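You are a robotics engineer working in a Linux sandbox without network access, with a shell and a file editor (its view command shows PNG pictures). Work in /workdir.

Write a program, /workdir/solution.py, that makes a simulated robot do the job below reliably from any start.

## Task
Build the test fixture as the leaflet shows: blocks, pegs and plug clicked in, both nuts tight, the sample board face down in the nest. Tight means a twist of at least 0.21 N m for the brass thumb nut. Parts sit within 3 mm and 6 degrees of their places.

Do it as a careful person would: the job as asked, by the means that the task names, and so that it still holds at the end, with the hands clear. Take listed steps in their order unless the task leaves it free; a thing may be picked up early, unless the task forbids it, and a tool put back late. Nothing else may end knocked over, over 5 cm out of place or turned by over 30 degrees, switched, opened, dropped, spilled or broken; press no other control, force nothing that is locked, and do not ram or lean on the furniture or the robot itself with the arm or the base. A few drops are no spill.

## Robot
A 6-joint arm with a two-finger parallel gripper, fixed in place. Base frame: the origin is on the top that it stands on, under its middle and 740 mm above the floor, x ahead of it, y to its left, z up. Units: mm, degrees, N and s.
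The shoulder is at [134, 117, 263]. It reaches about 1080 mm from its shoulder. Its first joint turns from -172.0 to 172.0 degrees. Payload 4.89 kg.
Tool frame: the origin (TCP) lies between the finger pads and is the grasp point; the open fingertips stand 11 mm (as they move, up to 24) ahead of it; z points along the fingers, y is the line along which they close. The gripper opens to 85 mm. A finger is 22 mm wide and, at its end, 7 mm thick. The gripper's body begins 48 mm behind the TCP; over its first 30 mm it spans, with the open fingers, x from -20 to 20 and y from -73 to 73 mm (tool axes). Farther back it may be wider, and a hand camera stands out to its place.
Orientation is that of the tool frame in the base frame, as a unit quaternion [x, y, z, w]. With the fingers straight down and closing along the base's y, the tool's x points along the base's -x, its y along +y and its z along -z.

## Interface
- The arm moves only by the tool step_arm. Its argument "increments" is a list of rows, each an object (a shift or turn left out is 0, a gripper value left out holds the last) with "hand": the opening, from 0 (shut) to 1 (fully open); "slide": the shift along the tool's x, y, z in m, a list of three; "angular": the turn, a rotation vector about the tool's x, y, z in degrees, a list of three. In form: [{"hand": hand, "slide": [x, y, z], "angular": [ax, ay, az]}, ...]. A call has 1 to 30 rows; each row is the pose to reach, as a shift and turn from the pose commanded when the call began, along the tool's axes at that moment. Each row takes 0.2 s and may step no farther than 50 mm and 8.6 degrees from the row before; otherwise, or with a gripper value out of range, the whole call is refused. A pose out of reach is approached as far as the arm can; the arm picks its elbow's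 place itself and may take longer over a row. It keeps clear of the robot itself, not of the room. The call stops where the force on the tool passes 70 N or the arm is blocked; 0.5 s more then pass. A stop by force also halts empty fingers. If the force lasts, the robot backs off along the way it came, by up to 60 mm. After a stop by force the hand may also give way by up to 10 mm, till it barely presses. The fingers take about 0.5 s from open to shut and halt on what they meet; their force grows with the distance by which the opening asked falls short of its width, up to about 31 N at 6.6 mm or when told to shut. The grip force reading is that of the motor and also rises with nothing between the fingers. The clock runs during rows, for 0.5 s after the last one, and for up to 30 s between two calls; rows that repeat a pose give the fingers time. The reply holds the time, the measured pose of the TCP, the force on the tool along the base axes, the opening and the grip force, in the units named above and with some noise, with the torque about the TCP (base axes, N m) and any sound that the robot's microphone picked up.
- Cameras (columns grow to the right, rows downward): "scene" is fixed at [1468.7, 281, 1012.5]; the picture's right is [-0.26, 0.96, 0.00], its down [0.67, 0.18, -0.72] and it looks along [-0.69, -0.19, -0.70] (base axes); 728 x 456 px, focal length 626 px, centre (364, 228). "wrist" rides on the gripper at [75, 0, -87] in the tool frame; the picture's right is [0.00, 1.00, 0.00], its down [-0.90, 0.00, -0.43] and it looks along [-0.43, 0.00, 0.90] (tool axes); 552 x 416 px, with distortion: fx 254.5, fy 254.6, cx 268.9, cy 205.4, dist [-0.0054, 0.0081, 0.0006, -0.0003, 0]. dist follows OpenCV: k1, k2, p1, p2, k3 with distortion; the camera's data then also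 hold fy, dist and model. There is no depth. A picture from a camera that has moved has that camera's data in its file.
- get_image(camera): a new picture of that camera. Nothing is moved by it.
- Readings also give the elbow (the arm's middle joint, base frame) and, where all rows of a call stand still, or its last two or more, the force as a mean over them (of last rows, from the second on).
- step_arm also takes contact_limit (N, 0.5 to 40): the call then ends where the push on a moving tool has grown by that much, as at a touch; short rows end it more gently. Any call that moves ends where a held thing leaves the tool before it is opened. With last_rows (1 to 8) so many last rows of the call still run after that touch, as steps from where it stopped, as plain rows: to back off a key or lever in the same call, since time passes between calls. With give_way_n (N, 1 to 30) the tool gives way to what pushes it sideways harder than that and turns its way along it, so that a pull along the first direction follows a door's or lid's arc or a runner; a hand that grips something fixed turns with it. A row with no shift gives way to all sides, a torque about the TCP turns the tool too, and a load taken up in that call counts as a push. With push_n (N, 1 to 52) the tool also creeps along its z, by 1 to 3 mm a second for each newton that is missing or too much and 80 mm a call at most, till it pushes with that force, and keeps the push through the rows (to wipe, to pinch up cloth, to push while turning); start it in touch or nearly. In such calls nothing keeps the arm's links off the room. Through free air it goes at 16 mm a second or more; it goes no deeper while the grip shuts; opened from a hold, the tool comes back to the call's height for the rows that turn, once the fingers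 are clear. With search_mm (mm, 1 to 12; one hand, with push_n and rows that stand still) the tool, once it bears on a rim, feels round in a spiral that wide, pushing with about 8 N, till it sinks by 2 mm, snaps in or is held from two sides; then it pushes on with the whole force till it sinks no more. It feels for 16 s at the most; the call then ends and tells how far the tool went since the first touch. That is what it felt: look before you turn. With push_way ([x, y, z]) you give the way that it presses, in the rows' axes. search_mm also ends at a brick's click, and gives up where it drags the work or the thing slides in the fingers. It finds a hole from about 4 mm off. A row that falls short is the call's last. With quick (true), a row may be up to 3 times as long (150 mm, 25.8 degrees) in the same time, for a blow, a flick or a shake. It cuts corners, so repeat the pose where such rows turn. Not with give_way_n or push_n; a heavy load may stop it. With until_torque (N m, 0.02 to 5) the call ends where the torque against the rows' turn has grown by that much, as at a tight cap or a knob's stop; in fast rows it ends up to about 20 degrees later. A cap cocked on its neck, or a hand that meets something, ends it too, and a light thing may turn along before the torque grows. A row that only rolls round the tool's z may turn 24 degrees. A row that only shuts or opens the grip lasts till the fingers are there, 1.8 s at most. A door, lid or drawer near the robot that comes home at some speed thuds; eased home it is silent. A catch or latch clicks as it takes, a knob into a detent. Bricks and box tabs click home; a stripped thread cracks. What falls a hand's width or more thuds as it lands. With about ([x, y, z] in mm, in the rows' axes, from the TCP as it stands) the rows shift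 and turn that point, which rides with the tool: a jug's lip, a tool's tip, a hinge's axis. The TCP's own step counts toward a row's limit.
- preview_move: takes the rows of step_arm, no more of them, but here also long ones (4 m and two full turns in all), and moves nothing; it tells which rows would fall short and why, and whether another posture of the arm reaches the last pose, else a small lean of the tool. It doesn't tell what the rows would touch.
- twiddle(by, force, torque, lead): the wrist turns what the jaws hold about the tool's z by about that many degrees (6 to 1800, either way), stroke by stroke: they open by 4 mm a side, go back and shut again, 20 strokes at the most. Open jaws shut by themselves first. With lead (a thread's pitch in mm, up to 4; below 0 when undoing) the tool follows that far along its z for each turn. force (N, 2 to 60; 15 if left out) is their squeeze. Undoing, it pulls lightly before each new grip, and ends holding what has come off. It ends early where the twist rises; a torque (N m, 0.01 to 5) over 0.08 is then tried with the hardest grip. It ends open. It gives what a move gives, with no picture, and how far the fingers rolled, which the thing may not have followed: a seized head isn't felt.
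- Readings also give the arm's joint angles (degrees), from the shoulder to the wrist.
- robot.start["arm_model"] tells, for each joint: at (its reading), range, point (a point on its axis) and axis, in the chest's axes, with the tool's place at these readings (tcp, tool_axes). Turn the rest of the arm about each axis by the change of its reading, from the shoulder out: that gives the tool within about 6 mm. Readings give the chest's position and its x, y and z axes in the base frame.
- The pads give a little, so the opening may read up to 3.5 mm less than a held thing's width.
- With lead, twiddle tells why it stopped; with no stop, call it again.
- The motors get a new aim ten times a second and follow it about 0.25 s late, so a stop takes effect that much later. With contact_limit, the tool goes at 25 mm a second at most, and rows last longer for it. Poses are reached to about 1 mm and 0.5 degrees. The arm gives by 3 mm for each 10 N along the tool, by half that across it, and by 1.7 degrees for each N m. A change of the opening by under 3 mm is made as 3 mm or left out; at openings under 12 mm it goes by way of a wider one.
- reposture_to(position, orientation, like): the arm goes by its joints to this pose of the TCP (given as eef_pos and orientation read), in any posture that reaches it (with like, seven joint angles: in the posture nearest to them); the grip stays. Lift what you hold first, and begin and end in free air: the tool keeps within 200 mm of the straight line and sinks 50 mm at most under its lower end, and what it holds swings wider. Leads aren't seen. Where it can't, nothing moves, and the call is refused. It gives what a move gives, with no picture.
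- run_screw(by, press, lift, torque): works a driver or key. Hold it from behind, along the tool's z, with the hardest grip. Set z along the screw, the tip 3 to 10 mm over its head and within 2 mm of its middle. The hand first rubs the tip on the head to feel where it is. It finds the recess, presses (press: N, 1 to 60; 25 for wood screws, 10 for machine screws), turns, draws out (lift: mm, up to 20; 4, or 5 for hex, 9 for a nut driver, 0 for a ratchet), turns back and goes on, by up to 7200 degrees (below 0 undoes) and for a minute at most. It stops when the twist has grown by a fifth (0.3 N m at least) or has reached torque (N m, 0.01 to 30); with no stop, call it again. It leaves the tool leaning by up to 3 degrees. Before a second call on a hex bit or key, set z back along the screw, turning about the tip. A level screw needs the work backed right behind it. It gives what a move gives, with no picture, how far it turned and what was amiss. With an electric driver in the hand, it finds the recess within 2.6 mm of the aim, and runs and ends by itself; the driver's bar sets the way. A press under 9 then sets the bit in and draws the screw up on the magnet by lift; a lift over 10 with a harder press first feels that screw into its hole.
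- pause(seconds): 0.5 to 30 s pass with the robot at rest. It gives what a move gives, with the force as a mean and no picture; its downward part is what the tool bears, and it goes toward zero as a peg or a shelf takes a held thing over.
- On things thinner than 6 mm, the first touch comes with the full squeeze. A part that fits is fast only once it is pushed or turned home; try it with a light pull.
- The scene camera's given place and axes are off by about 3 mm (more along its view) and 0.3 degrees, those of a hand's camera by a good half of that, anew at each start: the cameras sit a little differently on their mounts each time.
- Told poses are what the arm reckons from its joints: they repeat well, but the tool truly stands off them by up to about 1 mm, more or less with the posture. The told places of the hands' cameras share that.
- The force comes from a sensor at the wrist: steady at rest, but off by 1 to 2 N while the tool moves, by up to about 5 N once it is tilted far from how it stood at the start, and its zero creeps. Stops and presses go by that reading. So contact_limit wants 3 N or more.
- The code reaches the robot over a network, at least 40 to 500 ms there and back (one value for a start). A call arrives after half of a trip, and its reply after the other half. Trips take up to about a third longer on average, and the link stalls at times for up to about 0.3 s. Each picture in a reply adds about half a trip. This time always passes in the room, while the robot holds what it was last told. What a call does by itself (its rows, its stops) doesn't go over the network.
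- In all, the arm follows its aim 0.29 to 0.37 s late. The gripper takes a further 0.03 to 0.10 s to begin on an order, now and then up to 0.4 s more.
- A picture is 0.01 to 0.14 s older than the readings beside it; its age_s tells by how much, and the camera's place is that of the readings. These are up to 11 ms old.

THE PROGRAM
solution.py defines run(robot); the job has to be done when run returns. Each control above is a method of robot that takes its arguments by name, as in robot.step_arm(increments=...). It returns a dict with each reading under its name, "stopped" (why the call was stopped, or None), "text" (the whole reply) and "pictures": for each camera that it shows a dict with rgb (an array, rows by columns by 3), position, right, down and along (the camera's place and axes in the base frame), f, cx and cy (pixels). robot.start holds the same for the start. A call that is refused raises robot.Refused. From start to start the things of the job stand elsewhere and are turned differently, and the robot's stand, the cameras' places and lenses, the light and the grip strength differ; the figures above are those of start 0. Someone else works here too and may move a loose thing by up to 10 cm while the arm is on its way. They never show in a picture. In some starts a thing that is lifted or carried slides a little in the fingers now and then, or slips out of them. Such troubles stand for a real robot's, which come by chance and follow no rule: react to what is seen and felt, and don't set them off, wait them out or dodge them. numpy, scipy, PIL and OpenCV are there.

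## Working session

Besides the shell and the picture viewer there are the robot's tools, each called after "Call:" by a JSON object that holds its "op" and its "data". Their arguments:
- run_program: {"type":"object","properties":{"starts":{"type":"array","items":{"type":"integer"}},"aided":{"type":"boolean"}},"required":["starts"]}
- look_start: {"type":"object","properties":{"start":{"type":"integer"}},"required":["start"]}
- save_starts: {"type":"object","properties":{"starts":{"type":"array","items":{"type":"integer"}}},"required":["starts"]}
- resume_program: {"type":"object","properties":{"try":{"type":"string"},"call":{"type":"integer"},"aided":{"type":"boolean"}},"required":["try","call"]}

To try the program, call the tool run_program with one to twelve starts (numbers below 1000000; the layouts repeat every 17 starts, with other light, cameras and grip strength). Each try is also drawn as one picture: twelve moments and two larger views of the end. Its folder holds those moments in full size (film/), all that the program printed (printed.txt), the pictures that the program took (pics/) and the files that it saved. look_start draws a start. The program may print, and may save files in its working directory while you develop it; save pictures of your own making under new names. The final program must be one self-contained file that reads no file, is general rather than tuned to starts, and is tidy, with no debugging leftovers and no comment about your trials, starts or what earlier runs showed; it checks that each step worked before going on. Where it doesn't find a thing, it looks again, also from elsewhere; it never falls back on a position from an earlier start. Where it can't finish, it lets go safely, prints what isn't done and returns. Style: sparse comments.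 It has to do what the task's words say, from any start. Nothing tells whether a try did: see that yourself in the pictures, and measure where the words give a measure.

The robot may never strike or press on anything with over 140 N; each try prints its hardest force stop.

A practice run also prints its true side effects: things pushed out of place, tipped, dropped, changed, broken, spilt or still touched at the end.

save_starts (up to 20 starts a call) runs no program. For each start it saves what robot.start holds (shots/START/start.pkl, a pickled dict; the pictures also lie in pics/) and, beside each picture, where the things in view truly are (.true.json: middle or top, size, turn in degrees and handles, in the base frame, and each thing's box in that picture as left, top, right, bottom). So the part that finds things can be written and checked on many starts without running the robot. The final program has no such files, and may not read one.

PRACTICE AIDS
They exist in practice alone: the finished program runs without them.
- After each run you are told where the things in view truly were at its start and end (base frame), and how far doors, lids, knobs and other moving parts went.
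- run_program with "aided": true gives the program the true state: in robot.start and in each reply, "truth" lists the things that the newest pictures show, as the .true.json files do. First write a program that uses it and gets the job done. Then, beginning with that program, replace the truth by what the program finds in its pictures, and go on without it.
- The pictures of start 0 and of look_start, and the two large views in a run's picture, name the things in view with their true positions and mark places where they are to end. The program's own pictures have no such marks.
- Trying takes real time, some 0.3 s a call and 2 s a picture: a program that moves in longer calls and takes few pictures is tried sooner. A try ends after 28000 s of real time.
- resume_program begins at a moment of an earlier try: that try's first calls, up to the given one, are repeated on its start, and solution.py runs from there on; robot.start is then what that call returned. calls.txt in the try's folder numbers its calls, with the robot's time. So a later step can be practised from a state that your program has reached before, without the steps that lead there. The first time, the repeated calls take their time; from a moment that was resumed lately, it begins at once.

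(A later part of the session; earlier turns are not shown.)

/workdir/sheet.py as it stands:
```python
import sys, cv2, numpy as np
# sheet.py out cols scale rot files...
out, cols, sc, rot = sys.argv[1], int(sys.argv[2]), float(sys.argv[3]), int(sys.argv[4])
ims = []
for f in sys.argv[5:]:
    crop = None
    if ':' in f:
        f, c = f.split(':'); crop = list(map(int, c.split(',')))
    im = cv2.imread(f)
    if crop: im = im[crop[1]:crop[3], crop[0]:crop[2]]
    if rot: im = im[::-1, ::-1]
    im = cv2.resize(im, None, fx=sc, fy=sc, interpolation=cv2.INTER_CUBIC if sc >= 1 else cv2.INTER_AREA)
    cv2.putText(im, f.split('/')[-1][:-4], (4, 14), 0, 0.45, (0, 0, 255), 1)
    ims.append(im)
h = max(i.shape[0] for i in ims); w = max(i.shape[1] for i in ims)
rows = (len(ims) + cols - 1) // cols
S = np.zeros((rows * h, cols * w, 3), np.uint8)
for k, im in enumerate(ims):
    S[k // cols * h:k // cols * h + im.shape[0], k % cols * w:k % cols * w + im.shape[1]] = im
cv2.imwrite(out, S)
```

View /workdir/runs/003_start0/film.png

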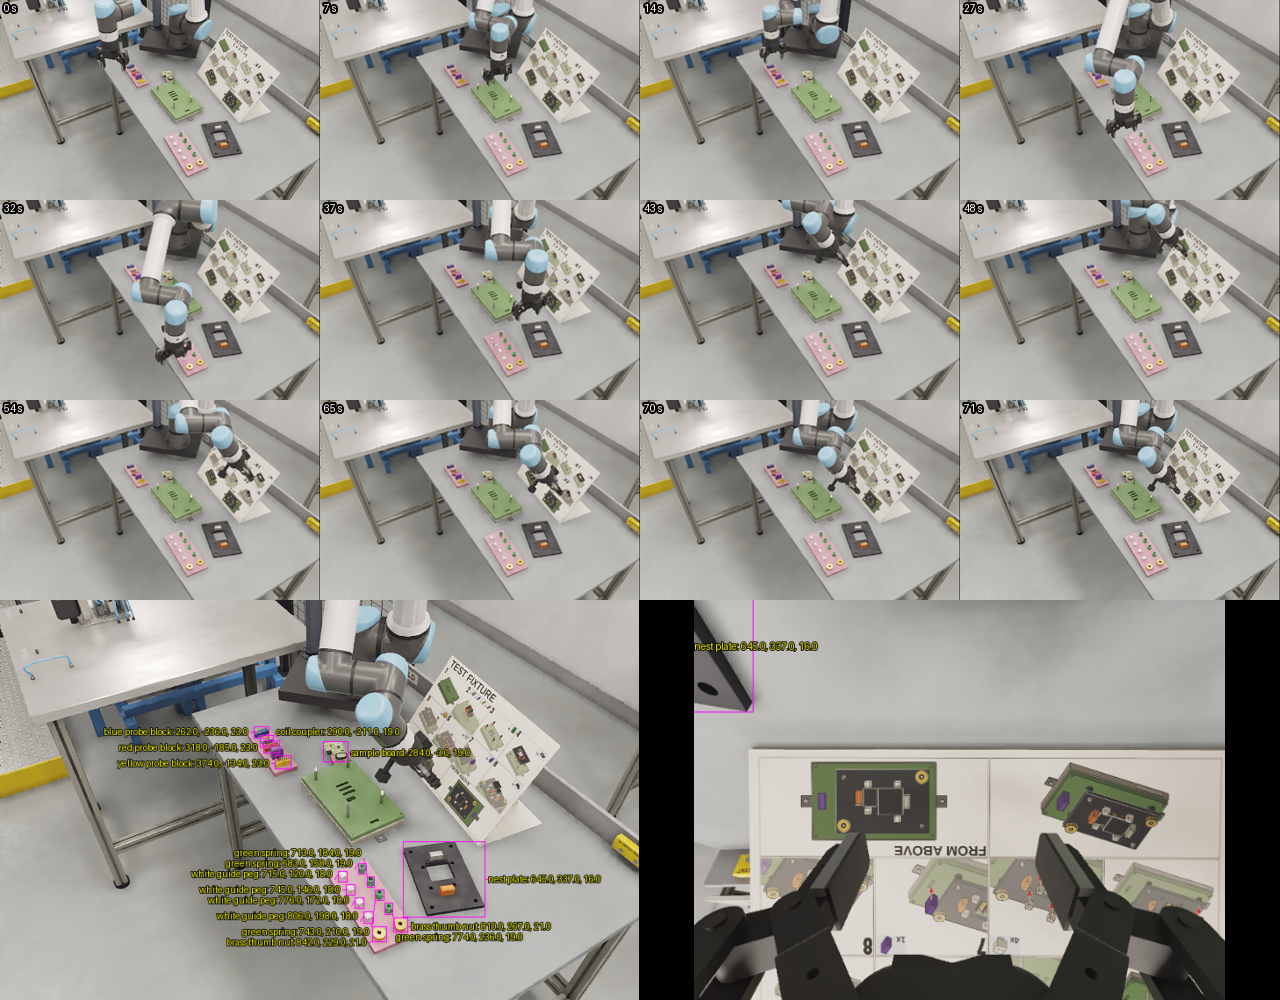

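```bash
cd /workdir; cat > src/lib0.py <<'EOF'
import numpy as np, cv2, pickle
from scipy.spatial.transform import Rotation as Rot

def rot(axis, deg):
    if isinstance(axis, str):
        return Rot.from_euler(axis, deg, degrees=True).as_matrix()
    a = np.array(axis, float)
    return Rot.from_rotvec(a / np.linalg.norm(a) * deg, degrees=True).as_matrix()

def down_rot(yaw):
    c, s = np.cos(np.radians(yaw)), np.sin(np.radians(yaw))
    return np.array([[-c, -s, 0], [-s, c, 0], [0, 0, -1.0]])

def brief(r):
    return '; '.join(l for l in r['text'].split('\n') if not l.startswith(('chest', 'elbow', 'joints allow')))

class Arm:
    def __init__(self, robot):
        self.robot = robot
        self.take(robot.start)
    def take(self, r):
        self.last = r
        if 'eef_pos' in r:
            self.p = np.array(r['eef_pos'], float)
            self.R = Rot.from_quat(r['orientation']).as_matrix()
        return r
    def row(self, p, R):
        return dict(slide=list(self.R.T @ (np.array(p, float) - self.p) / 1000), angular=list(Rot.from_matrix(self.R.T @ R).as_rotvec(degrees=True)))
    def preview(self, p, R):
        return self.robot.preview_move(increments=[self.row(p, R)])
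    def go(self, p, R=None, hand=None, step=45.0, turn=8.0, hold=0, **kw):
        R = self.R if R is None else R
        p = np.array(p, float)
        while True:
            d = self.R.T @ (p - self.p)
            w = Rot.from_matrix(self.R.T @ R).as_rotvec(degrees=True)
            n = max(1, int(np.ceil(max(np.linalg.norm(d) / step, np.linalg.norm(w) / turn))))
            m = min(n, 30 - hold)
            rows = [dict(slide=list(d * k / n / 1000), angular=list(w * k / n)) for k in list(range(1, m + 1)) + [m] * hold]
            if hand is not None:
                for r in rows: r['hand'] = hand
            r = self.take(self.robot.step_arm(increments=rows, **kw))
            if r['stopped'] or (m == n and np.linalg.norm(p - self.p) > 5):
                print('stopped', r['stopped'], brief(r))
                return r
            if m == n:
                return r
    def snap(self, name, cam='wrist'):
        r = self.robot.get_image(camera=cam)
        r['tcp'] = self.p; r['R'] = self.R
        pickle.dump(r, open(f'{name}.pkl', 'wb'))
        cv2.imwrite(f'{name}.png', r['pictures'][cam]['rgb'][..., ::-1])
        return r
    def look(self, name, target, dist, y, tilt=0):
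        R = down_rot(y) @ rot('y', tilt)
        along = R @ np.array([-0.43, 0, 0.903])
        cam = np.array(target) - along * dist
        p = cam - R @ np.array([75, 0, -87.])
        self.go(p, R, hold=2)
        self.snap(name)
EOF
cat > src/ex2.py <<'EOF'
def run(robot):
    A = Arm(robot)
    yaw = 42
    r = A.go([500, 0, 200], down_rot(yaw))
    print(brief(r))
    for i in range(3):
        print(brief(A.take(robot.pause(seconds=0.5))))
    for i in range(3):
        A.go([500, 0, 200], down_rot(yaw)); print(A.p, A.last['orientation'], A.last['joint angles'])
    for p, y, t in [([284,-3,20], 29, 0), ([284,-3,20], 209, 0), ([284,-3,20], 209, -45), ([284,-3,20], 29, -45), ([284,-3,20], 29, 45), ([259,-206,25], 0, 0), ([330,-70,25], 0, 0), ([330,-70,25], 180, 0)]:
        r = A.preview(p, down_rot(y) @ rot('y', t))
        print(p, y, t, r['text'], [k for k in r])
    A.look('t2_a', [760, 190, 20], 220, yaw)
    A.look('t2_b', [810, 230, 20], 150, yaw)
    A.look('t2_c', [760, 190, 20], 160, yaw+90)
    A.go(A.p + [0,0,80])
    A.look('n_a', [645, 337, 10], 200, 25, 20)
    A.look('n_b', [645, 337, 10], 200, 115, 0)
    A.look('n_c', [645, 337, 10], 160, 115, 0)
    A.go(A.p + [0,0,120])
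    A.go([500,0,250], down_rot(120))
    A.look('b_a', [284,-3,15], 200, 120, 0)
    A.go([450,-50,200], down_rot(120))
    A.go([450,-50,200], down_rot(60))
    A.go([450,-50,200], down_rot(0))
    A.look('b_b', [284,-3,15], 170, 0, 50)
    A.look('b_c', [284,-3,15], 150, -40, 50)
    A.snap('sc', 'scene')
EOF
cat src/lib0.py src/ex2.py > solution.py
```

```text
(no output)
```

Call:
{"op": "run_program", "data": {"starts": [0]}}

```text
start 0: the program ran to its end; ended at 57 s after 40 calls; force stops 1, the hardest at 70 N; side effects: none; picture: runs/004_start0/film.png
truly, at the start (base frame, mm): nest plate middle [645.0, 337.0, 16.0], turned 25.0 degrees; green spring middle [683.0, 158.0, 19.0], turned 41.0 degrees; green spring middle [713.0, 184.0, 19.0], turned 41.0 degrees; green spring middle [743.0, 210.0, 19.0], turned 41.0 degrees; green spring middle [774.0, 236.0, 19.0], turned 41.0 degrees; sample board middle [284.0, -3.0, 19.0], turned -61.0 degrees; red probe block middle [318.0, -185.0, 23.0], turned 43.0 degrees; yellow probe block middle [374.0, -134.0, 23.0], turned 43.0 degrees; blue probe block middle [262.0, -236.0, 23.0], turned 43.0 degrees; coil coupler middle [290.0, -211.0, 19.0], turned 43.0 degrees; brass thumb nut middle [842.0, 229.0, 21.0], turned 41.0 degrees; brass thumb nut middle [810.0, 267.0, 21.0], turned 41.0 degrees; white guide peg middle [715.0, 120.0, 18.0], turned 41.0 degrees; white guide peg middle [745.0, 146.0, 18.0], turned 41.0 degrees; white guide peg middle [776.0, 172.0, 18.0], turned 41.0 degrees; white guide peg middle [806.0, 198.0, 18.0], turned 41.0 degrees
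truly, at the end (base frame, mm): nest plate middle [645.0, 337.0, 16.0], turned 25.0 degrees; green spring middle [683.0, 158.0, 19.0], turned 41.0 degrees; green spring middle [713.0, 184.0, 19.0], turned 41.0 degrees; green spring middle [743.0, 210.0, 19.0], turned 41.0 degrees; green spring middle [774.0, 236.0, 19.0], turned 41.0 degrees; sample board middle [284.0, -3.0, 19.0], turned -61.0 degrees; red probe block middle [318.0, -185.0, 23.0], turned 43.0 degrees; yellow probe block middle [374.0, -134.0, 23.0], turned 43.0 degrees; blue probe block middle [262.0, -236.0, 23.0], turned 43.0 degrees; coil coupler middle [290.0, -211.0, 19.0], turned 43.0 degrees; brass thumb nut middle [842.0, 229.0, 21.0], turned 41.0 degrees; brass thumb nut middle [810.0, 267.0, 21.0], turned 41.0 degrees; white guide peg middle [715.0, 120.0, 18.0], turned 41.0 degrees; white guide peg middle [745.0, 146.0, 18.0], turned 41.0 degrees; white guide peg middle [776.0, 172.0, 18.0], turned 41.0 degrees; white guide peg middle [806.0, 198.0, 18.0], turned 41.0 degrees
 and 41.0 degrees; another posture of the arm reaches the last pose) ['stopped', 'text', 'would fall short', 'pictures']
[284, -3, 20] 29 -45 would fall short: row 1 (row 1: the arm would meet the robot's body; short by 148.0 mm and 24.0 degrees; no clear posture reaches the last pose from here; it does with the tool turned by [3.0, 26.0, 15.0] degrees about the base axes) ['stopped', 'text', 'would fall short', 'pictures']
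[284, -3, 20] 29 45 every row is in reach ['stopped', 'text', 'every row is in reach', 'pictures']
[259, -206, 25] 0 0 every row is in reach ['stopped', 'text', 'every row is in reach', 'pictures']
[330, -70, 25] 0 0 would fall short: row 1 (row 1: the arm would meet the robot's body; short by 8.0 mm and 1.0 degrees; no clear posture reaches the last pose from here; it does with the tool turned by [-11.0, 11.0, 0.0] degrees about the base axes) ['stopped', 'text', 'would fall short', 'pictures']
[330, -70, 25] 180 0 would fall short: row 1 (row 1: joint 6 at its end (1 is at the shoulder); short by 70.0 mm and 37.0 degrees; no clear posture reaches the last pose from here; it does with the tool turned by [15.0, 0.0, 0.0] degrees about the base axes) ['stopped', 'text', 'would fall short', 'pictures']
stopped None time: 42.7; eef_pos: [312.5, -12.3, 123.8]; orientation: [0.866, -0.501, 0.001, 0.003]; wrist_force: [0.3, 0.3, -0.1]; torque: [-0.03, 0.06, 0.0]; opening: 85.2; grip_force: 0.1; joint angles: [-34.5, -19.1, 0.0, 158.8, 139.9, 90.3, -154.4]; out of reach, approached as far as the arm can: row 6 (row 6: the arm would meet the robot's body; short by 28.0 mm and 0.0 degrees)
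stopped None time: 53.4; eef_pos: [340.2, -4.8, 65.8]; orientation: [-0.005, 0.91, 0.028, -0.414]; wrist_force: [5.5, -11.7, 33.6]; mean force: [3.68, -12.34, 33.77]; torque: [1.81, -0.51, -0.47]; opening: 86.0; grip_force: 0.0; joint angles: [-18.9, 26.5, 0.0, 125.1, 103.6, 101.5, -14.3]
stopped stopped in row 3: the force on the tool passed its limit at 70 N (the readings are from after the stop); the commanded pose is now the measured one time: 55.3; eef_pos: [338.1, -5.9, 65.0]; orientation: [0.02, 0.914, 0.04, -0.403]; wrist_force: [-1.2, -3.2, 0.9]; torque: [-0.06, -0.04, 0.06]; opening: 84.8; grip_force: 0.0; joint angles: [-20.5, 25.6, 0.0, 126.3, 105.0, 100.1, -13.6]; stops so far: 1, the hardest at 70 N; stopped in row 3: the force on the tool passed its limit at 70 N (the readings are from after the stop); the commanded pose is now the measured one
```

```bash
cd /workdir; R=runs/004_start0; head -12 $R/printed.txt | cut -c1-420; C=":100,20,440,330"; python3 sheet.py v/a.png 3 1.6 0 $R/t2_b.png$C $R/t2_c.png$C $R/n_a.png$C $R/n_c.png$C $R/b_a.png$C $R/sc.png:240,20,580,330; python3 sheet.py v/b.png 2 3.5 0 $R/b_b.png:180,110,380,310 $R/b_a.png:170,130,370,330
```

```text
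time: 2.1; eef_pos: [500.0, 0.4, 199.5]; orientation: [-0.358, 0.934, 0.0, -0.001]; wrist_force: [0.3, 0.4, -0.1]; torque: [-0.04, 0.05, 0.01]; opening: 85.2; grip_force: 0.1; joint angles: [-17.7, 2.0, 0.0, 126.9, 128.7, 90.1, -59.6]
time: 3.4; eef_pos: [499.9, 0.1, 199.6]; orientation: [-0.358, 0.934, 0.001, -0.001]; wrist_force: [0.4, 0.3, 0.0]; mean force: [0.34, 0.22, 0.02]; torque: [-0.02, 0.06, 0.01]; opening: 85.2; grip_force: 0.0; joint angles: [-17.8, 2.0, 0.0, 126.9, 128.6, 90.0, -59.6]
time: 4.8; eef_pos: [499.9, 0.1, 199.6]; orientation: [-0.358, 0.934, 0.001, -0.001]; wrist_force: [0.1, 0.1, -0.2]; mean force: [0.35, 0.27, -0.01]; torque: [-0.01, 0.02, 0.02]; opening: 85.2; grip_force: 0.1; joint angles: [-17.8, 1.9, 0.0, 126.9, 128.6, 90.0, -59.6]
time: 6.2; eef_pos: [499.9, 0.1, 199.6]; orientation: [-0.358, 0.934, 0.001, -0.001]; wrist_force: [0.1, 0.1, 0.3]; mean force: [0.38, 0.27, -0.05]; torque: [-0.01, 0.02, 0.01]; opening: 85.2; grip_force: 0.1; joint angles: [-17.8, 2.0, 0.0, 126.9, 128.6, 90.0, -59.6]
[ 4.997e+02 -1.000e-01  2.002e+02] [-0.358, 0.934, -0.003, 0.002] [-17.7, 1.6, 0.0, 127.3, 129.3, 90.1, -59.6]
[ 5.000e+02 -2.000e-01  2.002e+02] [-0.362, 0.932, 0.001, -0.001] [-17.8, 1.9, 0.0, 126.8, 128.5, 89.9, -60.2]
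[ 4.999e+02 -2.000e-01  2.001e+02] [-0.358, 0.934, 0.001, -0.001] [-17.8, 1.9, 0.0, 126.8, 128.5, 89.9, -59.6]
[284, -3, 20] 29 0 would fall short: row 1 (row 1: the arm would meet the robot's body; short by 67.0 mm and 3.0 degrees; another posture of the arm reaches the last pose) ['stopped', 'text', 'would fall short', 'pictures']
[284, -3, 20] 209 0 would fall short: row 1 (row 1: joint 6 at its end (1 is at the shoulder); short by 100.0 mm and 59.0 degrees; another posture of the arm reaches the last pose) ['stopped', 'text', 'would fall short', 'pictures']
[284, -3, 20] 209 -45 would fall short: row 1 (row 1: joint 6 at its end (1 is at the shoulder); short by 68.0 mm and 41.0 degrees; another posture of the arm reaches the last pose) ['stopped', 'text', 'would fall short', 'pictures']
[284, -3, 20] 29 -45 would fall short: row 1 (row 1: the arm would meet the robot's body; short by 148.0 mm and 24.0 degrees; no clear posture reaches the last pose from here; it does with the tool turned by [3.0, 26.0, 15.0] degrees about the base axes) ['stopped', 'text', 'would fall short', 'pictures']
[284, -3, 20] 29 45 every row is in reach ['stopped', 'text', 'every row is in reach', 'pictures']
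```

View /workdir/v/a.png

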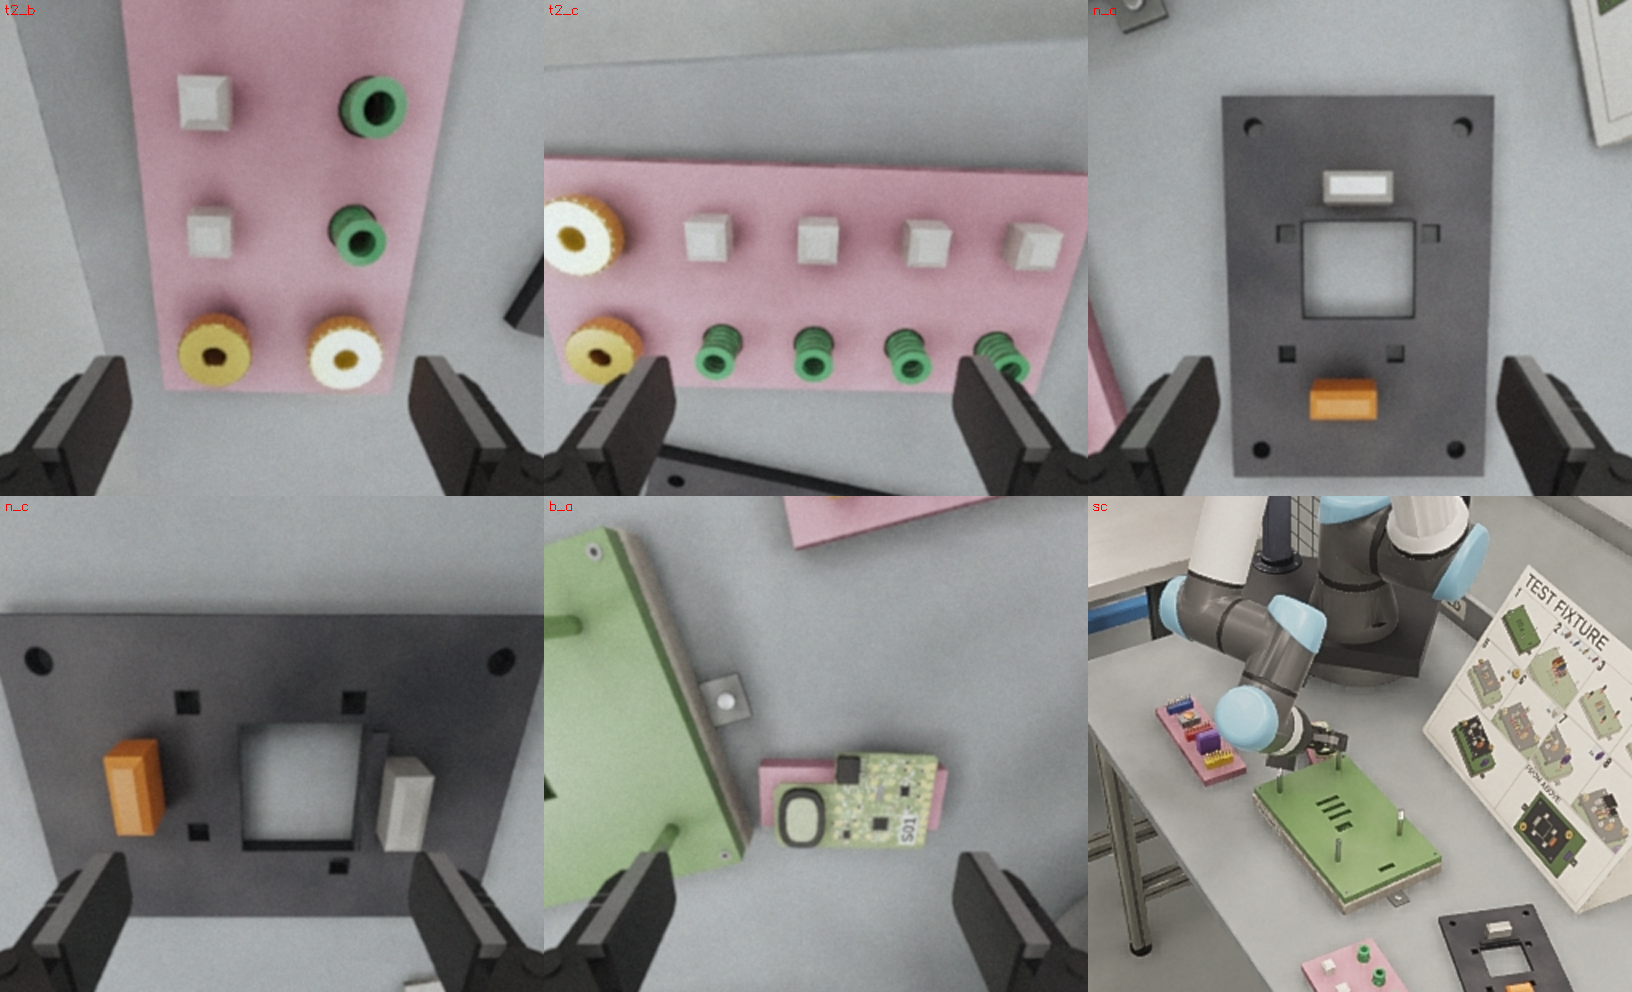

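View /workdir/v/b.png

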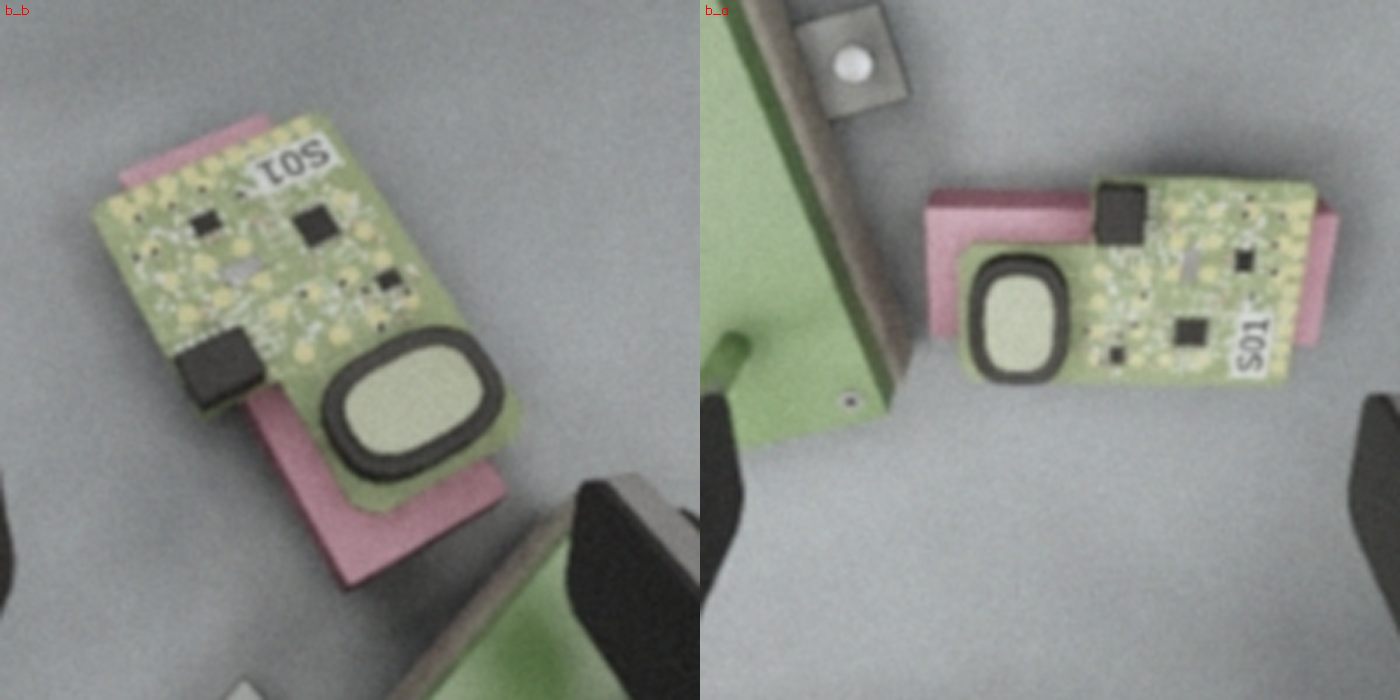

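```bash
cd /workdir; cat >> src/lib0.py <<'EOF'

def ik(p, R, flip):
    z = R[:, 2]
    w2 = np.array(p, float) - 242 * z - [60, 0, 263]
    r = np.hypot(w2[0], w2[1])
    if r < 140: return None
    j1 = np.degrees(np.arctan2(w2[1], w2[0]) - np.arcsin(134 / r))
    Rl = rot('z', -j1) @ R
    w2 = rot('z', -j1) @ w2
    z = Rl[:, 2]
    s = -1 if flip else 1
    j6 = s * np.degrees(np.arccos(np.clip(z[1], -1, 1)))
    psi = np.degrees(np.arctan2(-s * z[0], -s * z[2]))
    M = (rot('y', psi) @ rot('x', 90 - j6) @ np.diag([-1, 1, -1.])).T @ Rl
    j7 = np.degrees(np.arctan2(M[1, 0], M[0, 0]))
    w1 = w2 - 100 * rot('y', psi)[:, 0]
    d = np.hypot(w1[0], w1[2])
    c = (d * d - 425 ** 2 - 392 ** 2) / (2 * 425 * 392)
    if abs(c) > 1: return None
    j4 = np.arccos(c)
    j2 = np.degrees(np.arctan2(w1[0], w1[2]) - np.arctan2(392 * np.sin(j4), 425 + 392 * c))
    j4 = np.degrees(j4)
    j5 = (j2 + j4 - psi + 76) % 360 - 76
    return np.array([j1, j2, 0, j4, j5, j6, j7])
EOF
cat > src/ex3.py <<'EOF'
def run(robot):
    A = Arm(robot)
    A.go([500, 0, 250], down_rot(45))
    print(A.last['joint angles'], ik(A.p, A.R, 0).round(1))
    for k, h in enumerate([-135, -90, -45, 0, 45, 90, 135]):
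        if k == 0: A.go([500, 50, 200], down_rot(-45))
        A.look(f'base{k}', [450, 85, 35], 190, h)
    A.look('base7', [450, 85, 35], 300, 135)
    A.look('base8', [450, 85, 35], 300, 45)
    A.look('base9', [450, 85, 35], 250, -45, 25)
    A.go(A.p + [0, 0, 30])
    for k, h in enumerate([-65, 25, 115]):
        A.look(f'nest{k}', [645, 337, 10], 180, h)
    A.look('nest3', [645, 337, 10], 170, 115, 25)
    A.go(A.p + [0, 0, 60])
    for k, h in enumerate([131, 41, -49]):
        A.look(f'trb{k}', [770, 200, 20], 170, h)
    A.go(A.p + [0, 0, 120])
    A.go([420, -150, 200], down_rot(43))
    for k, h in enumerate([43, -47, -137]):
        A.look(f'tra{k}', [330, -175, 20], 170, h)
    A.go([450, -50, 300], down_rot(-60))
    R = down_rot(-60)
    q = ik([420, -30, 300], R, 1); print(q)
    try:
        r = A.take(robot.reposture_to(position=[420, -30, 300], orientation=list(Rot.from_matrix(R).as_quat()), like=list(q)))
        print(r['text'])
    except robot.Refused as e:
        print('refused', e)
    A.snap('sc', 'scene')
    for k, h in enumerate([-60, -150, 120]):
        A.look(f'brd{k}', [284, -3, 15], 220, h)
        print(A.last['joint angles'])
    for p in ([284, -3, 20], [230, -50, 20], [205, -106, 20], [180, -106, 20], [200, 0, 20]):
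        for h in (120, -150, -60):
            print(p, h, A.preview(p, down_rot(h))['text'])
    A.snap('sc2', 'scene')
EOF
cat src/lib0.py src/ex3.py > solution.py
```

```text
(no output)
```

Call:
{"op": "run_program", "data": {"starts": [0]}}

```text
start 0: the program ran to its end; ended at 104 s after 71 calls; force stops 0; side effects: none; picture: runs/005_start0/film.png
truly, at the start (base frame, mm): nest plate middle [645.0, 337.0, 16.0], turned 25.0 degrees; green spring middle [683.0, 158.0, 19.0], turned 41.0 degrees; green spring middle [713.0, 184.0, 19.0], turned 41.0 degrees; green spring middle [743.0, 210.0, 19.0], turned 41.0 degrees; green spring middle [774.0, 236.0, 19.0], turned 41.0 degrees; sample board middle [284.0, -3.0, 19.0], turned -61.0 degrees; red probe block middle [318.0, -185.0, 23.0], turned 43.0 degrees; yellow probe block middle [374.0, -134.0, 23.0], turned 43.0 degrees; blue probe block middle [262.0, -236.0, 23.0], turned 43.0 degrees; coil coupler middle [290.0, -211.0, 19.0], turned 43.0 degrees; brass thumb nut middle [842.0, 229.0, 21.0], turned 41.0 degrees; brass thumb nut middle [810.0, 267.0, 21.0], turned 41.0 degrees; white guide peg middle [715.0, 120.0, 18.0], turned 41.0 degrees; white guide peg middle [745.0, 146.0, 18.0], turned 41.0 degrees; white guide peg middle [776.0, 172.0, 18.0], turned 41.0 degrees; white guide peg middle [806.0, 198.0, 18.0], turned 41.0 degrees
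truly, at the end (base frame, mm): nest plate middle [645.0, 337.0, 16.0], turned 25.0 degrees; green spring middle [683.0, 158.0, 19.0], turned 41.0 degrees; green spring middle [713.0, 184.0, 19.0], turned 41.0 degrees; green spring middle [743.0, 210.0, 19.0], turned 41.0 degrees; green spring middle [774.0, 236.0, 19.0], turned 41.0 degrees; sample board middle [284.0, -3.0, 19.0], turned -61.0 degrees; red probe block middle [318.0, -185.0, 23.0], turned 43.0 degrees; yellow probe block middle [374.0, -134.0, 23.0], turned 43.0 degrees; blue probe block middle [262.0, -236.0, 23.0], turned 43.0 degrees; coil coupler middle [290.0, -211.0, 19.0], turned 43.0 degrees; brass thumb nut middle [842.0, 229.0, 21.0], turned 41.0 degrees; brass thumb nut middle [810.0, 267.0, 21.0], turned 41.0 degrees; white guide peg middle [715.0, 120.0, 18.0], turned 41.0 degrees; white guide peg middle [745.0, 146.0, 18.0], turned 41.0 degrees; white guide peg middle [776.0, 172.0, 18.0], turned 41.0 degrees; white guide peg middle [806.0, 198.0, 18.0], turned 41.0 degrees
.0] degrees about the base axes)
[230, -50, 20] -150 would fall short: row 1 (row 1: the arm would meet the robot's body; short by 151.0 mm and 81.0 degrees; no clear posture reaches the last pose from here; it does with the tool turned by [13.0, 8.0, 0.0] degrees about the base axes)
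[230, -50, 20] -60 would fall short: row 1 (row 1: the arm would meet the robot's body; short by 151.0 mm and 8.0 degrees; no clear posture reaches the last pose from here; it does with the tool turned by [14.0, -4.0, 0.0] degrees about the base axes)
[205, -106, 20] 120 would fall short: row 1 (row 1: the arm would meet the robot's body; short by 190.0 mm and 172.0 degrees; no clear posture reaches the last pose from here; it does with the tool turned by [8.0, 29.0, 0.0] degrees about the base axes)
[205, -106, 20] -150 would fall short: row 1 (row 1: the arm would meet the robot's body; short by 190.0 mm and 81.0 degrees; no clear posture reaches the last pose from here; it does with the tool turned by [13.0, 8.0, 0.0] degrees about the base axes)
[205, -106, 20] -60 would fall short: row 1 (row 1: the arm would meet the robot's body; short by 190.0 mm and 8.0 degrees; no clear posture reaches the last pose from here; it does with the tool turned by [8.0, 29.0, 0.0] degrees about the base axes)
[180, -106, 20] 120 would fall short: row 1 (row 1: the arm would meet the robot's body; short by 202.0 mm and 172.0 degrees; no clear posture reaches the last pose from here)
[180, -106, 20] -150 would fall short: row 1 (row 1: the arm would meet the robot's body; short by 202.0 mm and 81.0 degrees; no clear posture reaches the last pose from here; it does with the tool turned by [-15.0, 26.0, 0.0] degrees about the base axes)
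[180, -106, 20] -60 would fall short: row 1 (row 1: the arm would meet the robot's body; short by 202.0 mm and 9.0 degrees; no clear posture reaches the last pose from here)
[200, 0, 20] 120 would fall short: row 1 (row 1: the arm would meet the robot's body; short by 155.0 mm and 172.0 degrees; no clear posture reaches the last pose from here)
[200, 0, 20] -150 would fall short: row 1 (row 1: the arm would meet the robot's body; short by 155.0 mm and 81.0 degrees; no clear posture reaches the last pose from here; it does with the tool turned by [-8.0, 13.0, 0.0] degrees about the base axes)
[200, 0, 20] -60 would fall short: row 1 (row 1: the arm would meet the robot's body; short by 155.0 mm and 8.0 degrees; no clear posture reaches the last pose from here)
```

```bash
cd /workdir; R=runs/005_start0; head -14 $R/printed.txt | cut -c1-330; python3 sheet.py v/a.png 2 1 0 $R/sc2.png:150,0,700,416 $R/brd0.png
```

```text
[-17.9, -3.0, 0.0, 122.9, 120.1, 89.9, -62.9] [-17.9  -3.    0.  122.9 120.1  89.9 -62.9]
[ -26.53702551    9.40346508    0.          101.566593    -69.02994192
  -90.         -146.53702551]
time: 91.2
eef_pos: [419.9, -29.7, 300.3]
orientation: [0.501, 0.866, 0.0, 0.001]
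wrist_force: [0.9, 0.1, -0.8]
torque: [0.0, 0.14, 0.0]
opening: 85.2
grip_force: 0.0
joint angles: [-26.5, -18.9, 0.0, 127.2, 108.4, 90.0, 33.6]
elbow: [-59.9, 67.8, 665.0]
chest position: [-0.1, -0.0, 262.9]
chest axes: [[1.0, 0.0, 0.0], [0.0, 1.0, 0.0], [0.0, 0.0, 1.0]]
```

View /workdir/v/a.png

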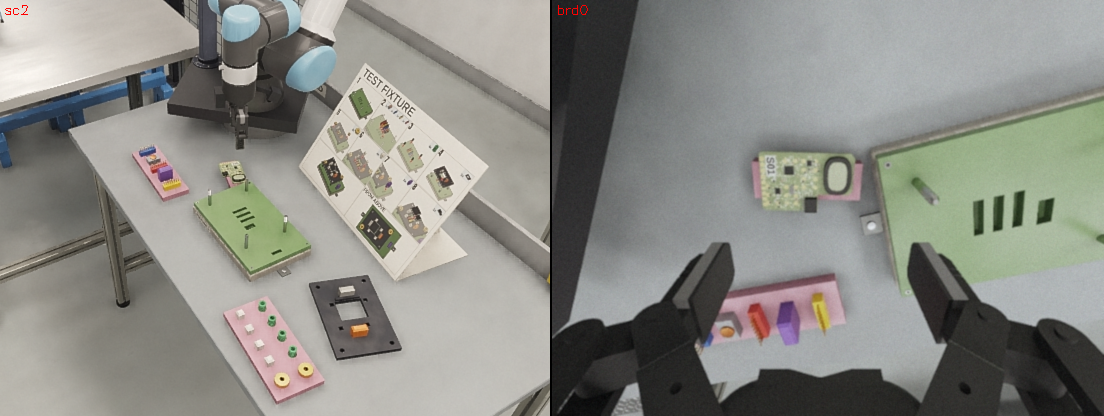

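```bash
cd /workdir; cat > dev.py <<'EOF'
import numpy as np, cv2, pickle
from scipy.spatial.transform import Rotation as Rot
from scipy.optimize import least_squares
from scipy import ndimage
np.set_printoptions(suppress=True, precision=2, linewidth=160)
def rz(d): return Rot.from_euler('z', d, degrees=True).as_matrix()
class Cam:
    def __init__(s, pic, cal=None):
        s.rgb = pic['rgb']; s.c0 = np.array(pic['position'], float)
        M = np.array([pic['right'], pic['down'], pic['along']], float)
        u, _, vt = np.linalg.svd(M); s.M0 = u @ vt
        s.f = np.array([pic['f'], pic.get('fy', pic['f'])]); s.o = np.array([pic['cx'], pic['cy']]); s.d = pic.get('dist', [0] * 5)
        s.set(np.zeros(6) if cal is None else cal)
    def set(s, cal):
        s.c = s.c0 + s.M0.T @ cal[:3]; s.M = Rot.from_rotvec(cal[3:6], degrees=True).as_matrix() @ s.M0
    def proj(s, P):
        q = (np.asarray(P, float) - s.c) @ s.M.T
        x, y = q[..., 0] / q[..., 2], q[..., 1] / q[..., 2]
        k1, k2, p1, p2, k3 = s.d; r2 = x * x + y * y; g = 1 + r2 * (k1 + r2 * (k2 + r2 * k3))
        return np.stack([x * g + 2 * p1 * x * y + p2 * (r2 + 2 * x * x), y * g + p1 * (r2 + 2 * y * y) + 2 * p2 * x * y], -1) * s.f + s.o
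    def ortho(s, c, yaw, z, w, h, res):
        X, Y = np.meshgrid(np.arange(-w / 2, w / 2 + 1e-6, res), np.arange(h / 2, -h / 2 - 1e-6, -res))
        P = np.stack([X, Y, np.zeros_like(X)], -1) @ rz(yaw).T + [c[0], c[1], z]
        uv = s.proj(P).astype(np.float32)
        return cv2.remap(s.rgb, uv[..., 0], uv[..., 1], cv2.INTER_CUBIC)
def load(f, cal=None):
    r = pickle.load(open(f, 'rb')); return Cam(list(r['pictures'].values())[0], cal)
def grid(im, w, h, res, step=10):
    im = im.copy()
    for x in np.arange(-(w // 2 // step) * step, w / 2, step):
        u = int(round((x + w / 2) / res)); cv2.line(im, (u, 0), (u, 8), (255, 0, 0), 1)
        if x % (2 * step) == 0: cv2.putText(im, '%d' % x, (u - 10, 20), 0, 0.35, (255, 0, 0), 1)
        for y in np.arange(-(h // 2 // step) * step, h / 2, step):
            v = int(round((h / 2 - y) / res)); cv2.circle(im, (u, v), 1, (255, 0, 0), -1)
    for y in np.arange(-(h // 2 // step) * step, h / 2, step):
        v = int(round((h / 2 - y) / res))
        if y % (2 * step) == 0: cv2.putText(im, '%d' % y, (2, v + 4), 0, 0.35, (255, 0, 0), 1)
    return im
def save(name, ims, cols=1):
    h = max(i.shape[0] for i in ims); w = max(i.shape[1] for i in ims)
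    S = np.zeros(((len(ims) + cols - 1) // cols * h, cols * w, 3), np.uint8)
    for k, im in enumerate(ims): S[k // cols * h:k // cols * h + im.shape[0], k % cols * w:k % cols * w + im.shape[1]] = im
    cv2.imwrite(name, S[..., ::-1])
EOF
cat > m1.py <<'EOF'
from dev import *
cams=[load(f'runs/005_start0/base{k}.pkl') for k in range(10)]
best=[]
for z in np.arange(25,45,1.):
    ims=np.array([c.ortho([450,85],45,z,110,70,0.5)[...,1].astype(float) for c in cams[:7]])
    best.append((z,round(ims.std(0).mean(),2)))
print(best)
z=min(best,key=lambda t:t[1])[0]
save('v/a.png',[grid(cams[k].ortho([450,85],45,z,280,180,0.35),280,180,0.35) for k in (6,9,8,2)],2)
EOF
python3 m1.py
```

```text
[(np.float64(25.0), np.float64(17.15)), (np.float64(26.0), np.float64(15.93)), (np.float64(27.0), np.float64(14.71)), (np.float64(28.0), np.float64(13.5)), (np.float64(29.0), np.float64(12.31)), (np.float64(30.0), np.float64(11.18)), (np.float64(31.0), np.float64(10.19)), (np.float64(32.0), np.float64(9.6)), (np.float64(33.0), np.float64(9.87)), (np.float64(34.0), np.float64(10.76)), (np.float64(35.0), np.float64(11.84)), (np.float64(36.0), np.float64(12.98)), (np.float64(37.0), np.float64(14.11)), (np.float64(38.0), np.float64(15.23)), (np.float64(39.0), np.float64(16.33)), (np.float64(40.0), np.float64(17.38)), (np.float64(41.0), np.float64(18.31)), (np.float64(42.0), np.float64(19.06)), (np.float64(43.0), np.float64(19.63)), (np.float64(44.0), np.float64(20.07))]
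```

View /workdir/v/a.png

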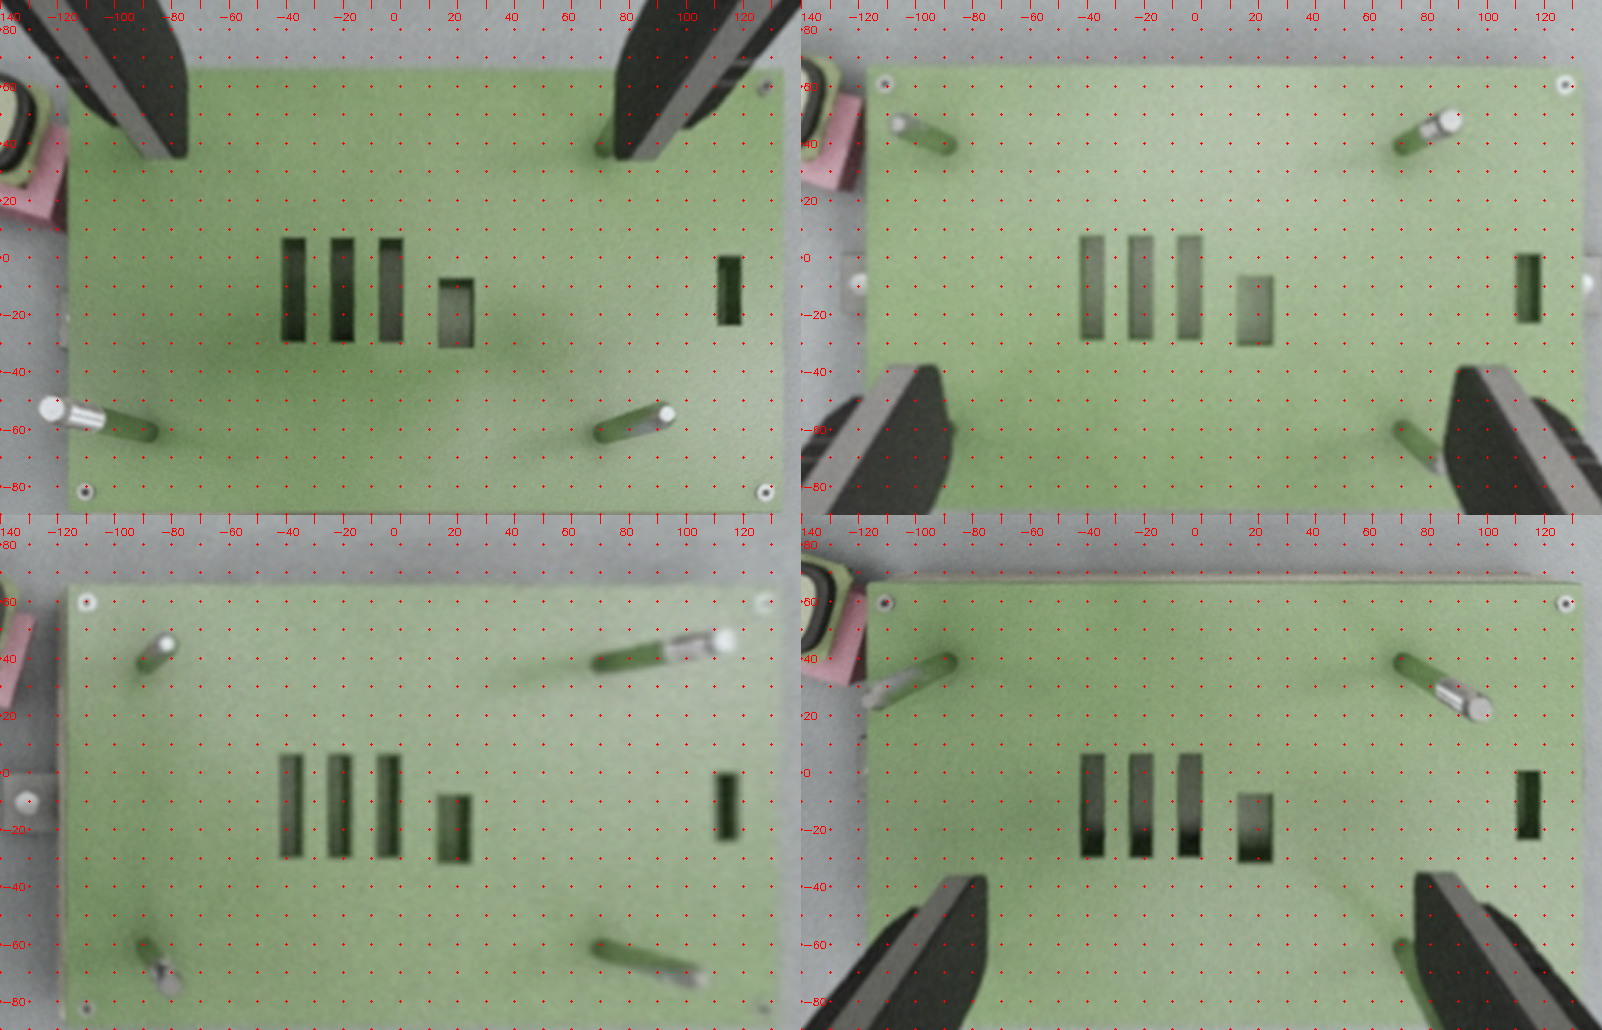

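```bash
cd /workdir; cat >> dev.py <<'EOF'

def seg(a, b, step=2.0, trim=1.2, n=None):
    a, b = np.array(a, float), np.array(b, float); L = np.linalg.norm(b - a); t = (b - a) / L
    s = np.linspace(trim / L, 1 - trim / L, n or max(2, int(L / step)))
    return np.hstack([a + s[:, None] * (b - a), np.tile(t, (len(s), 1))])
def rect(x, y, w, h, z, n=8):
    c = [(x - w / 2, y - h / 2, z), (x + w / 2, y - h / 2, z), (x + w / 2, y + h / 2, z), (x - w / 2, y + h / 2, z)]
    return np.vstack([seg(c[i], c[(i + 1) % 4], n=n) for i in range(4)])
def circ(x, y, r, z, n=24):
    a = np.arange(n) * 2 * np.pi / n
    return np.stack([x + r * np.cos(a), y + r * np.sin(a), np.full(n, z), -np.sin(a), np.cos(a), 0 * a], 1)
def place(E, x, y, yaw, z=0):
    R = rz(yaw); return np.hstack([E[:, :3] @ R.T + [x, y, z], E[:, 3:] @ R.T])
FM = np.zeros((416, 552), np.uint8)
cv2.fillPoly(FM, [np.array([(0, 305), (60, 305), (135, 245), (158, 237), (183, 237), (188, 275), (160, 345), (185, 362), (355, 362), (378, 345), (350, 275), (355, 237), (380, 237), (402, 245), (480, 305), (552, 305), (552, 416), (0, 416)])], 1)
def find(cam, E, R, pol=None):
    uv = cam.proj(E[:, :3]); t = cam.proj(E[:, :3] + 0.5 * E[:, 3:]) - uv; t /= np.linalg.norm(t, axis=1)[:, None] + 1e-9
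    n = np.stack([-t[:, 1], t[:, 0]], 1)
    s = np.arange(-R - 1, R + 1.01, 0.25)
    if not hasattr(cam, 'sm'): cam.sm = cv2.GaussianBlur(cam.rgb.astype(np.float32), (0, 0), 0.6)
    prof = 0
    for o in (-1, 0, 1):
        P = (uv[:, None] + s[None, :, None] * n[:, None] + o * t[:, None]).astype(np.float32)
        prof = prof + cv2.remap(cam.sm, P[..., 0], P[..., 1], cv2.INTER_CUBIC) / 3
    g = (prof[:, 6:] - prof[:, :-6]); s = s[3:-3]
    m = np.linalg.norm(g, axis=2) if pol is None else np.maximum(0, g @ pol)
    k = np.argmax(m * np.exp(-0.5 * (s / (1.2 * R)) ** 2), 1); i = np.arange(len(k))
    for _ in range(4):
        k = np.clip(k, 1, len(s) - 2); k = k + (m[i, k + 1] > m[i, k]) - (m[i, k - 1] > np.maximum(m[i, k], m[i, k + 1])) * 1
    ok = (k > 0) & (k < len(s) - 1); k = np.clip(k, 1, len(s) - 2)
    a, b, c = m[i, k - 1], m[i, k], m[i, k + 1]
    off = s[k] + 0.25 * np.clip(0.5 * (a - c) / np.minimum(a - 2 * b + c, -1e-6), -1, 1)
    ui = np.round(uv).astype(int); ins = (ui[:, 0] > 5) & (ui[:, 0] < 546) & (ui[:, 1] > 5) & (ui[:, 1] < 410)
    ok &= ins & (FM[np.clip(ui[:, 1], 0, 415), np.clip(ui[:, 0], 0, 551)] == 0) & (b > 8)
    return uv + off[:, None] * n, n, ok
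def fit(cams, model, p0, Rs=(5, 3, 2, 2), cal=None, freecal=False, pol=None, prior=None):
    keys = list(p0); x = np.array([p0[k] for k in keys] + (list(cal) if freecal else []), float); x0 = x.copy()
    def ap(x):
        for c in cams: c.set(x[len(keys):] if freecal else cal)
        return model(**dict(zip(keys, x)))
    for R in Rs:
        E = ap(x); obs = [find(c, E, R, pol) for c in cams]
        def res(x):
            E = ap(x)
            return np.concatenate([((c.proj(E[ok, :3]) - q[ok]) * n[ok]).sum(1) for c, (q, n, ok) in zip(cams, obs)] + [0.02 * (x - x0)])
        x = least_squares(res, x, loss='cauchy', f_scale=0.4).x
    r = res(x)
    print({k: round(float(v), 2) for k, v in zip(keys, x)}, 'cal', x[len(keys):], 'mad', np.median(abs(r)).round(3), len(r))
    return dict(zip(keys, x)), x[len(keys):]
EOF
cat > m1.py <<'EOF'
from dev import *
cams=[load(f'runs/005_start0/base{k}.pkl') for k in range(10)]
def model(x,y,yaw,z,L,W,s1,s2,s3,sy,sw,sl,cx,cy,cw,cl,px,py,pw,pl):
    return place(np.vstack([rect(0,0,L,W,z,20),rect(s1,sy,sw,sl,z),rect(s2,sy,sw,sl,z),rect(s3,sy,sw,sl,z),rect(cx,cy,cw,cl,z),rect(px,py,pw,pl,z)]),x,y,yaw)
c=np.array([450,85,0])+rz(45)@[8.5,-11.3,0]
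p0=dict(x=c[0],y=c[1],yaw=45,z=32,L=250,W=155,s1=-46,s2=-29,s3=-12,sy=0,sw=8.4,sl=36.5,cx=10.5,cy=-8,cw=12.5,cl=24.5,px=106,py=0,pw=8.5,pl=24.5)
p,cal=fit(cams,model,p0,cal=np.zeros(6),freecal=True)
np.save('cal0.npy',cal)
for c in cams:
    fit([c],lambda x,y,yaw,z:model(**{**p,'x':x,'y':y,'yaw':yaw,'z':z}),{k:p[k] for k in ('x','y','yaw','z')},cal=cal,Rs=(2,2))
for sx,sy,h,r in ((-97,-50,47,4),(61,50,47,4),(-97,50,38,2.5),(61,-50,38,2.5)):
    best=None
    for hh in np.arange(30,60,1.):
        v=[]
        for c in cams:
            P=np.array([p['x'],p['y'],p['z']+hh])+rz(p['yaw'])@[sx,sy,0]
            u=c.proj(P).round().astype(int)
            if 0<u[0]<552 and 0<u[1]<416 and not FM[u[1],u[0]]: v.append(c.rgb[u[1],u[0],2])
        if best is None or np.mean(v)>best[0]: best=(np.mean(v),hh)
    print(best)
    fit(cams,lambda X,Y,Z,r:place(circ(X,Y,r,Z),p['x'],p['y'],p['yaw']),dict(X=sx,Y=sy,Z=p['z']+best[1],r=r),cal=cal,Rs=(3,2,2,1.5))
    ims=[]
nest=[load(f'runs/005_start0/nest{k}.pkl',cal) for k in range(4)]
save('v/a.png',[grid(c.ortho([645,337],25,8,210,150,0.28),210,150,0.28) for c in nest],2)
EOF
python3 m1.py
```

```text
{'x': 464.39, 'y': 82.89, 'yaw': 45.0, 'z': 33.65, 'L': 250.98, 'W': 155.73, 's1': -46.59, 's2': -29.56, 's3': -12.49, 'sy': 0.16, 'sw': 8.54, 'sl': 36.44, 'cx': 10.56, 'cy': -7.89, 'cw': 12.63, 'cl': 24.62, 'px': 106.5, 'py': 0.23, 'pw': 8.43, 'pl': 24.46} cal [ 0.52  0.08 -2.05  0.17  0.02  0.11] mad 0.173 2192
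{'x': 464.41, 'y': 82.97, 'yaw': 44.98, 'z': 33.86} cal [] mad 0.19 213
{'x': 464.32, 'y': 82.89, 'yaw': 45.05, 'z': 33.87} cal [] mad 0.098 223
{'x': 464.47, 'y': 82.92, 'yaw': 45.11, 'z': 33.58} cal [] mad 0.165 222
{'x': 464.36, 'y': 82.94, 'yaw': 45.02, 'z': 33.49} cal [] mad 0.106 211
{'x': 464.59, 'y': 82.88, 'yaw': 44.95, 'z': 33.43} cal [] mad 0.185 231
{'x': 464.35, 'y': 82.85, 'yaw': 45.0, 'z': 33.79} cal [] mad 0.133 195
{'x': 464.34, 'y': 82.97, 'yaw': 44.97, 'z': 33.49} cal [] mad 0.148 222
{'x': 464.39, 'y': 82.92, 'yaw': 45.09, 'z': 33.41} cal [] mad 0.178 233
{'x': 464.32, 'y': 82.87, 'yaw': 44.89, 'z': 33.34} cal [] mad 0.211 235
{'x': 464.35, 'y': 82.82, 'yaw': 44.96, 'z': 34.02} cal [] mad 0.168 223
(np.float64(170.125), np.float64(49.0))
{'X': -97.49, 'Y': -49.88, 'Z': 82.07, 'r': 3.01} cal [] mad 0.331 186
(np.float64(202.25), np.float64(49.0))
{'X': 62.83, 'Y': 50.2, 'Z': 81.6, 'r': 2.96} cal [] mad 0.158 190
(np.float64(157.25), np.float64(43.0))
{'X': -97.47, 'Y': 50.14, 'Z': 75.02, 'r': 1.81} cal [] mad 0.257 178
(np.float64(193.375), np.float64(42.0))
{'X': 62.76, 'Y': -49.98, 'Z': 74.55, 'r': 1.88} cal [] mad 0.194 190
```

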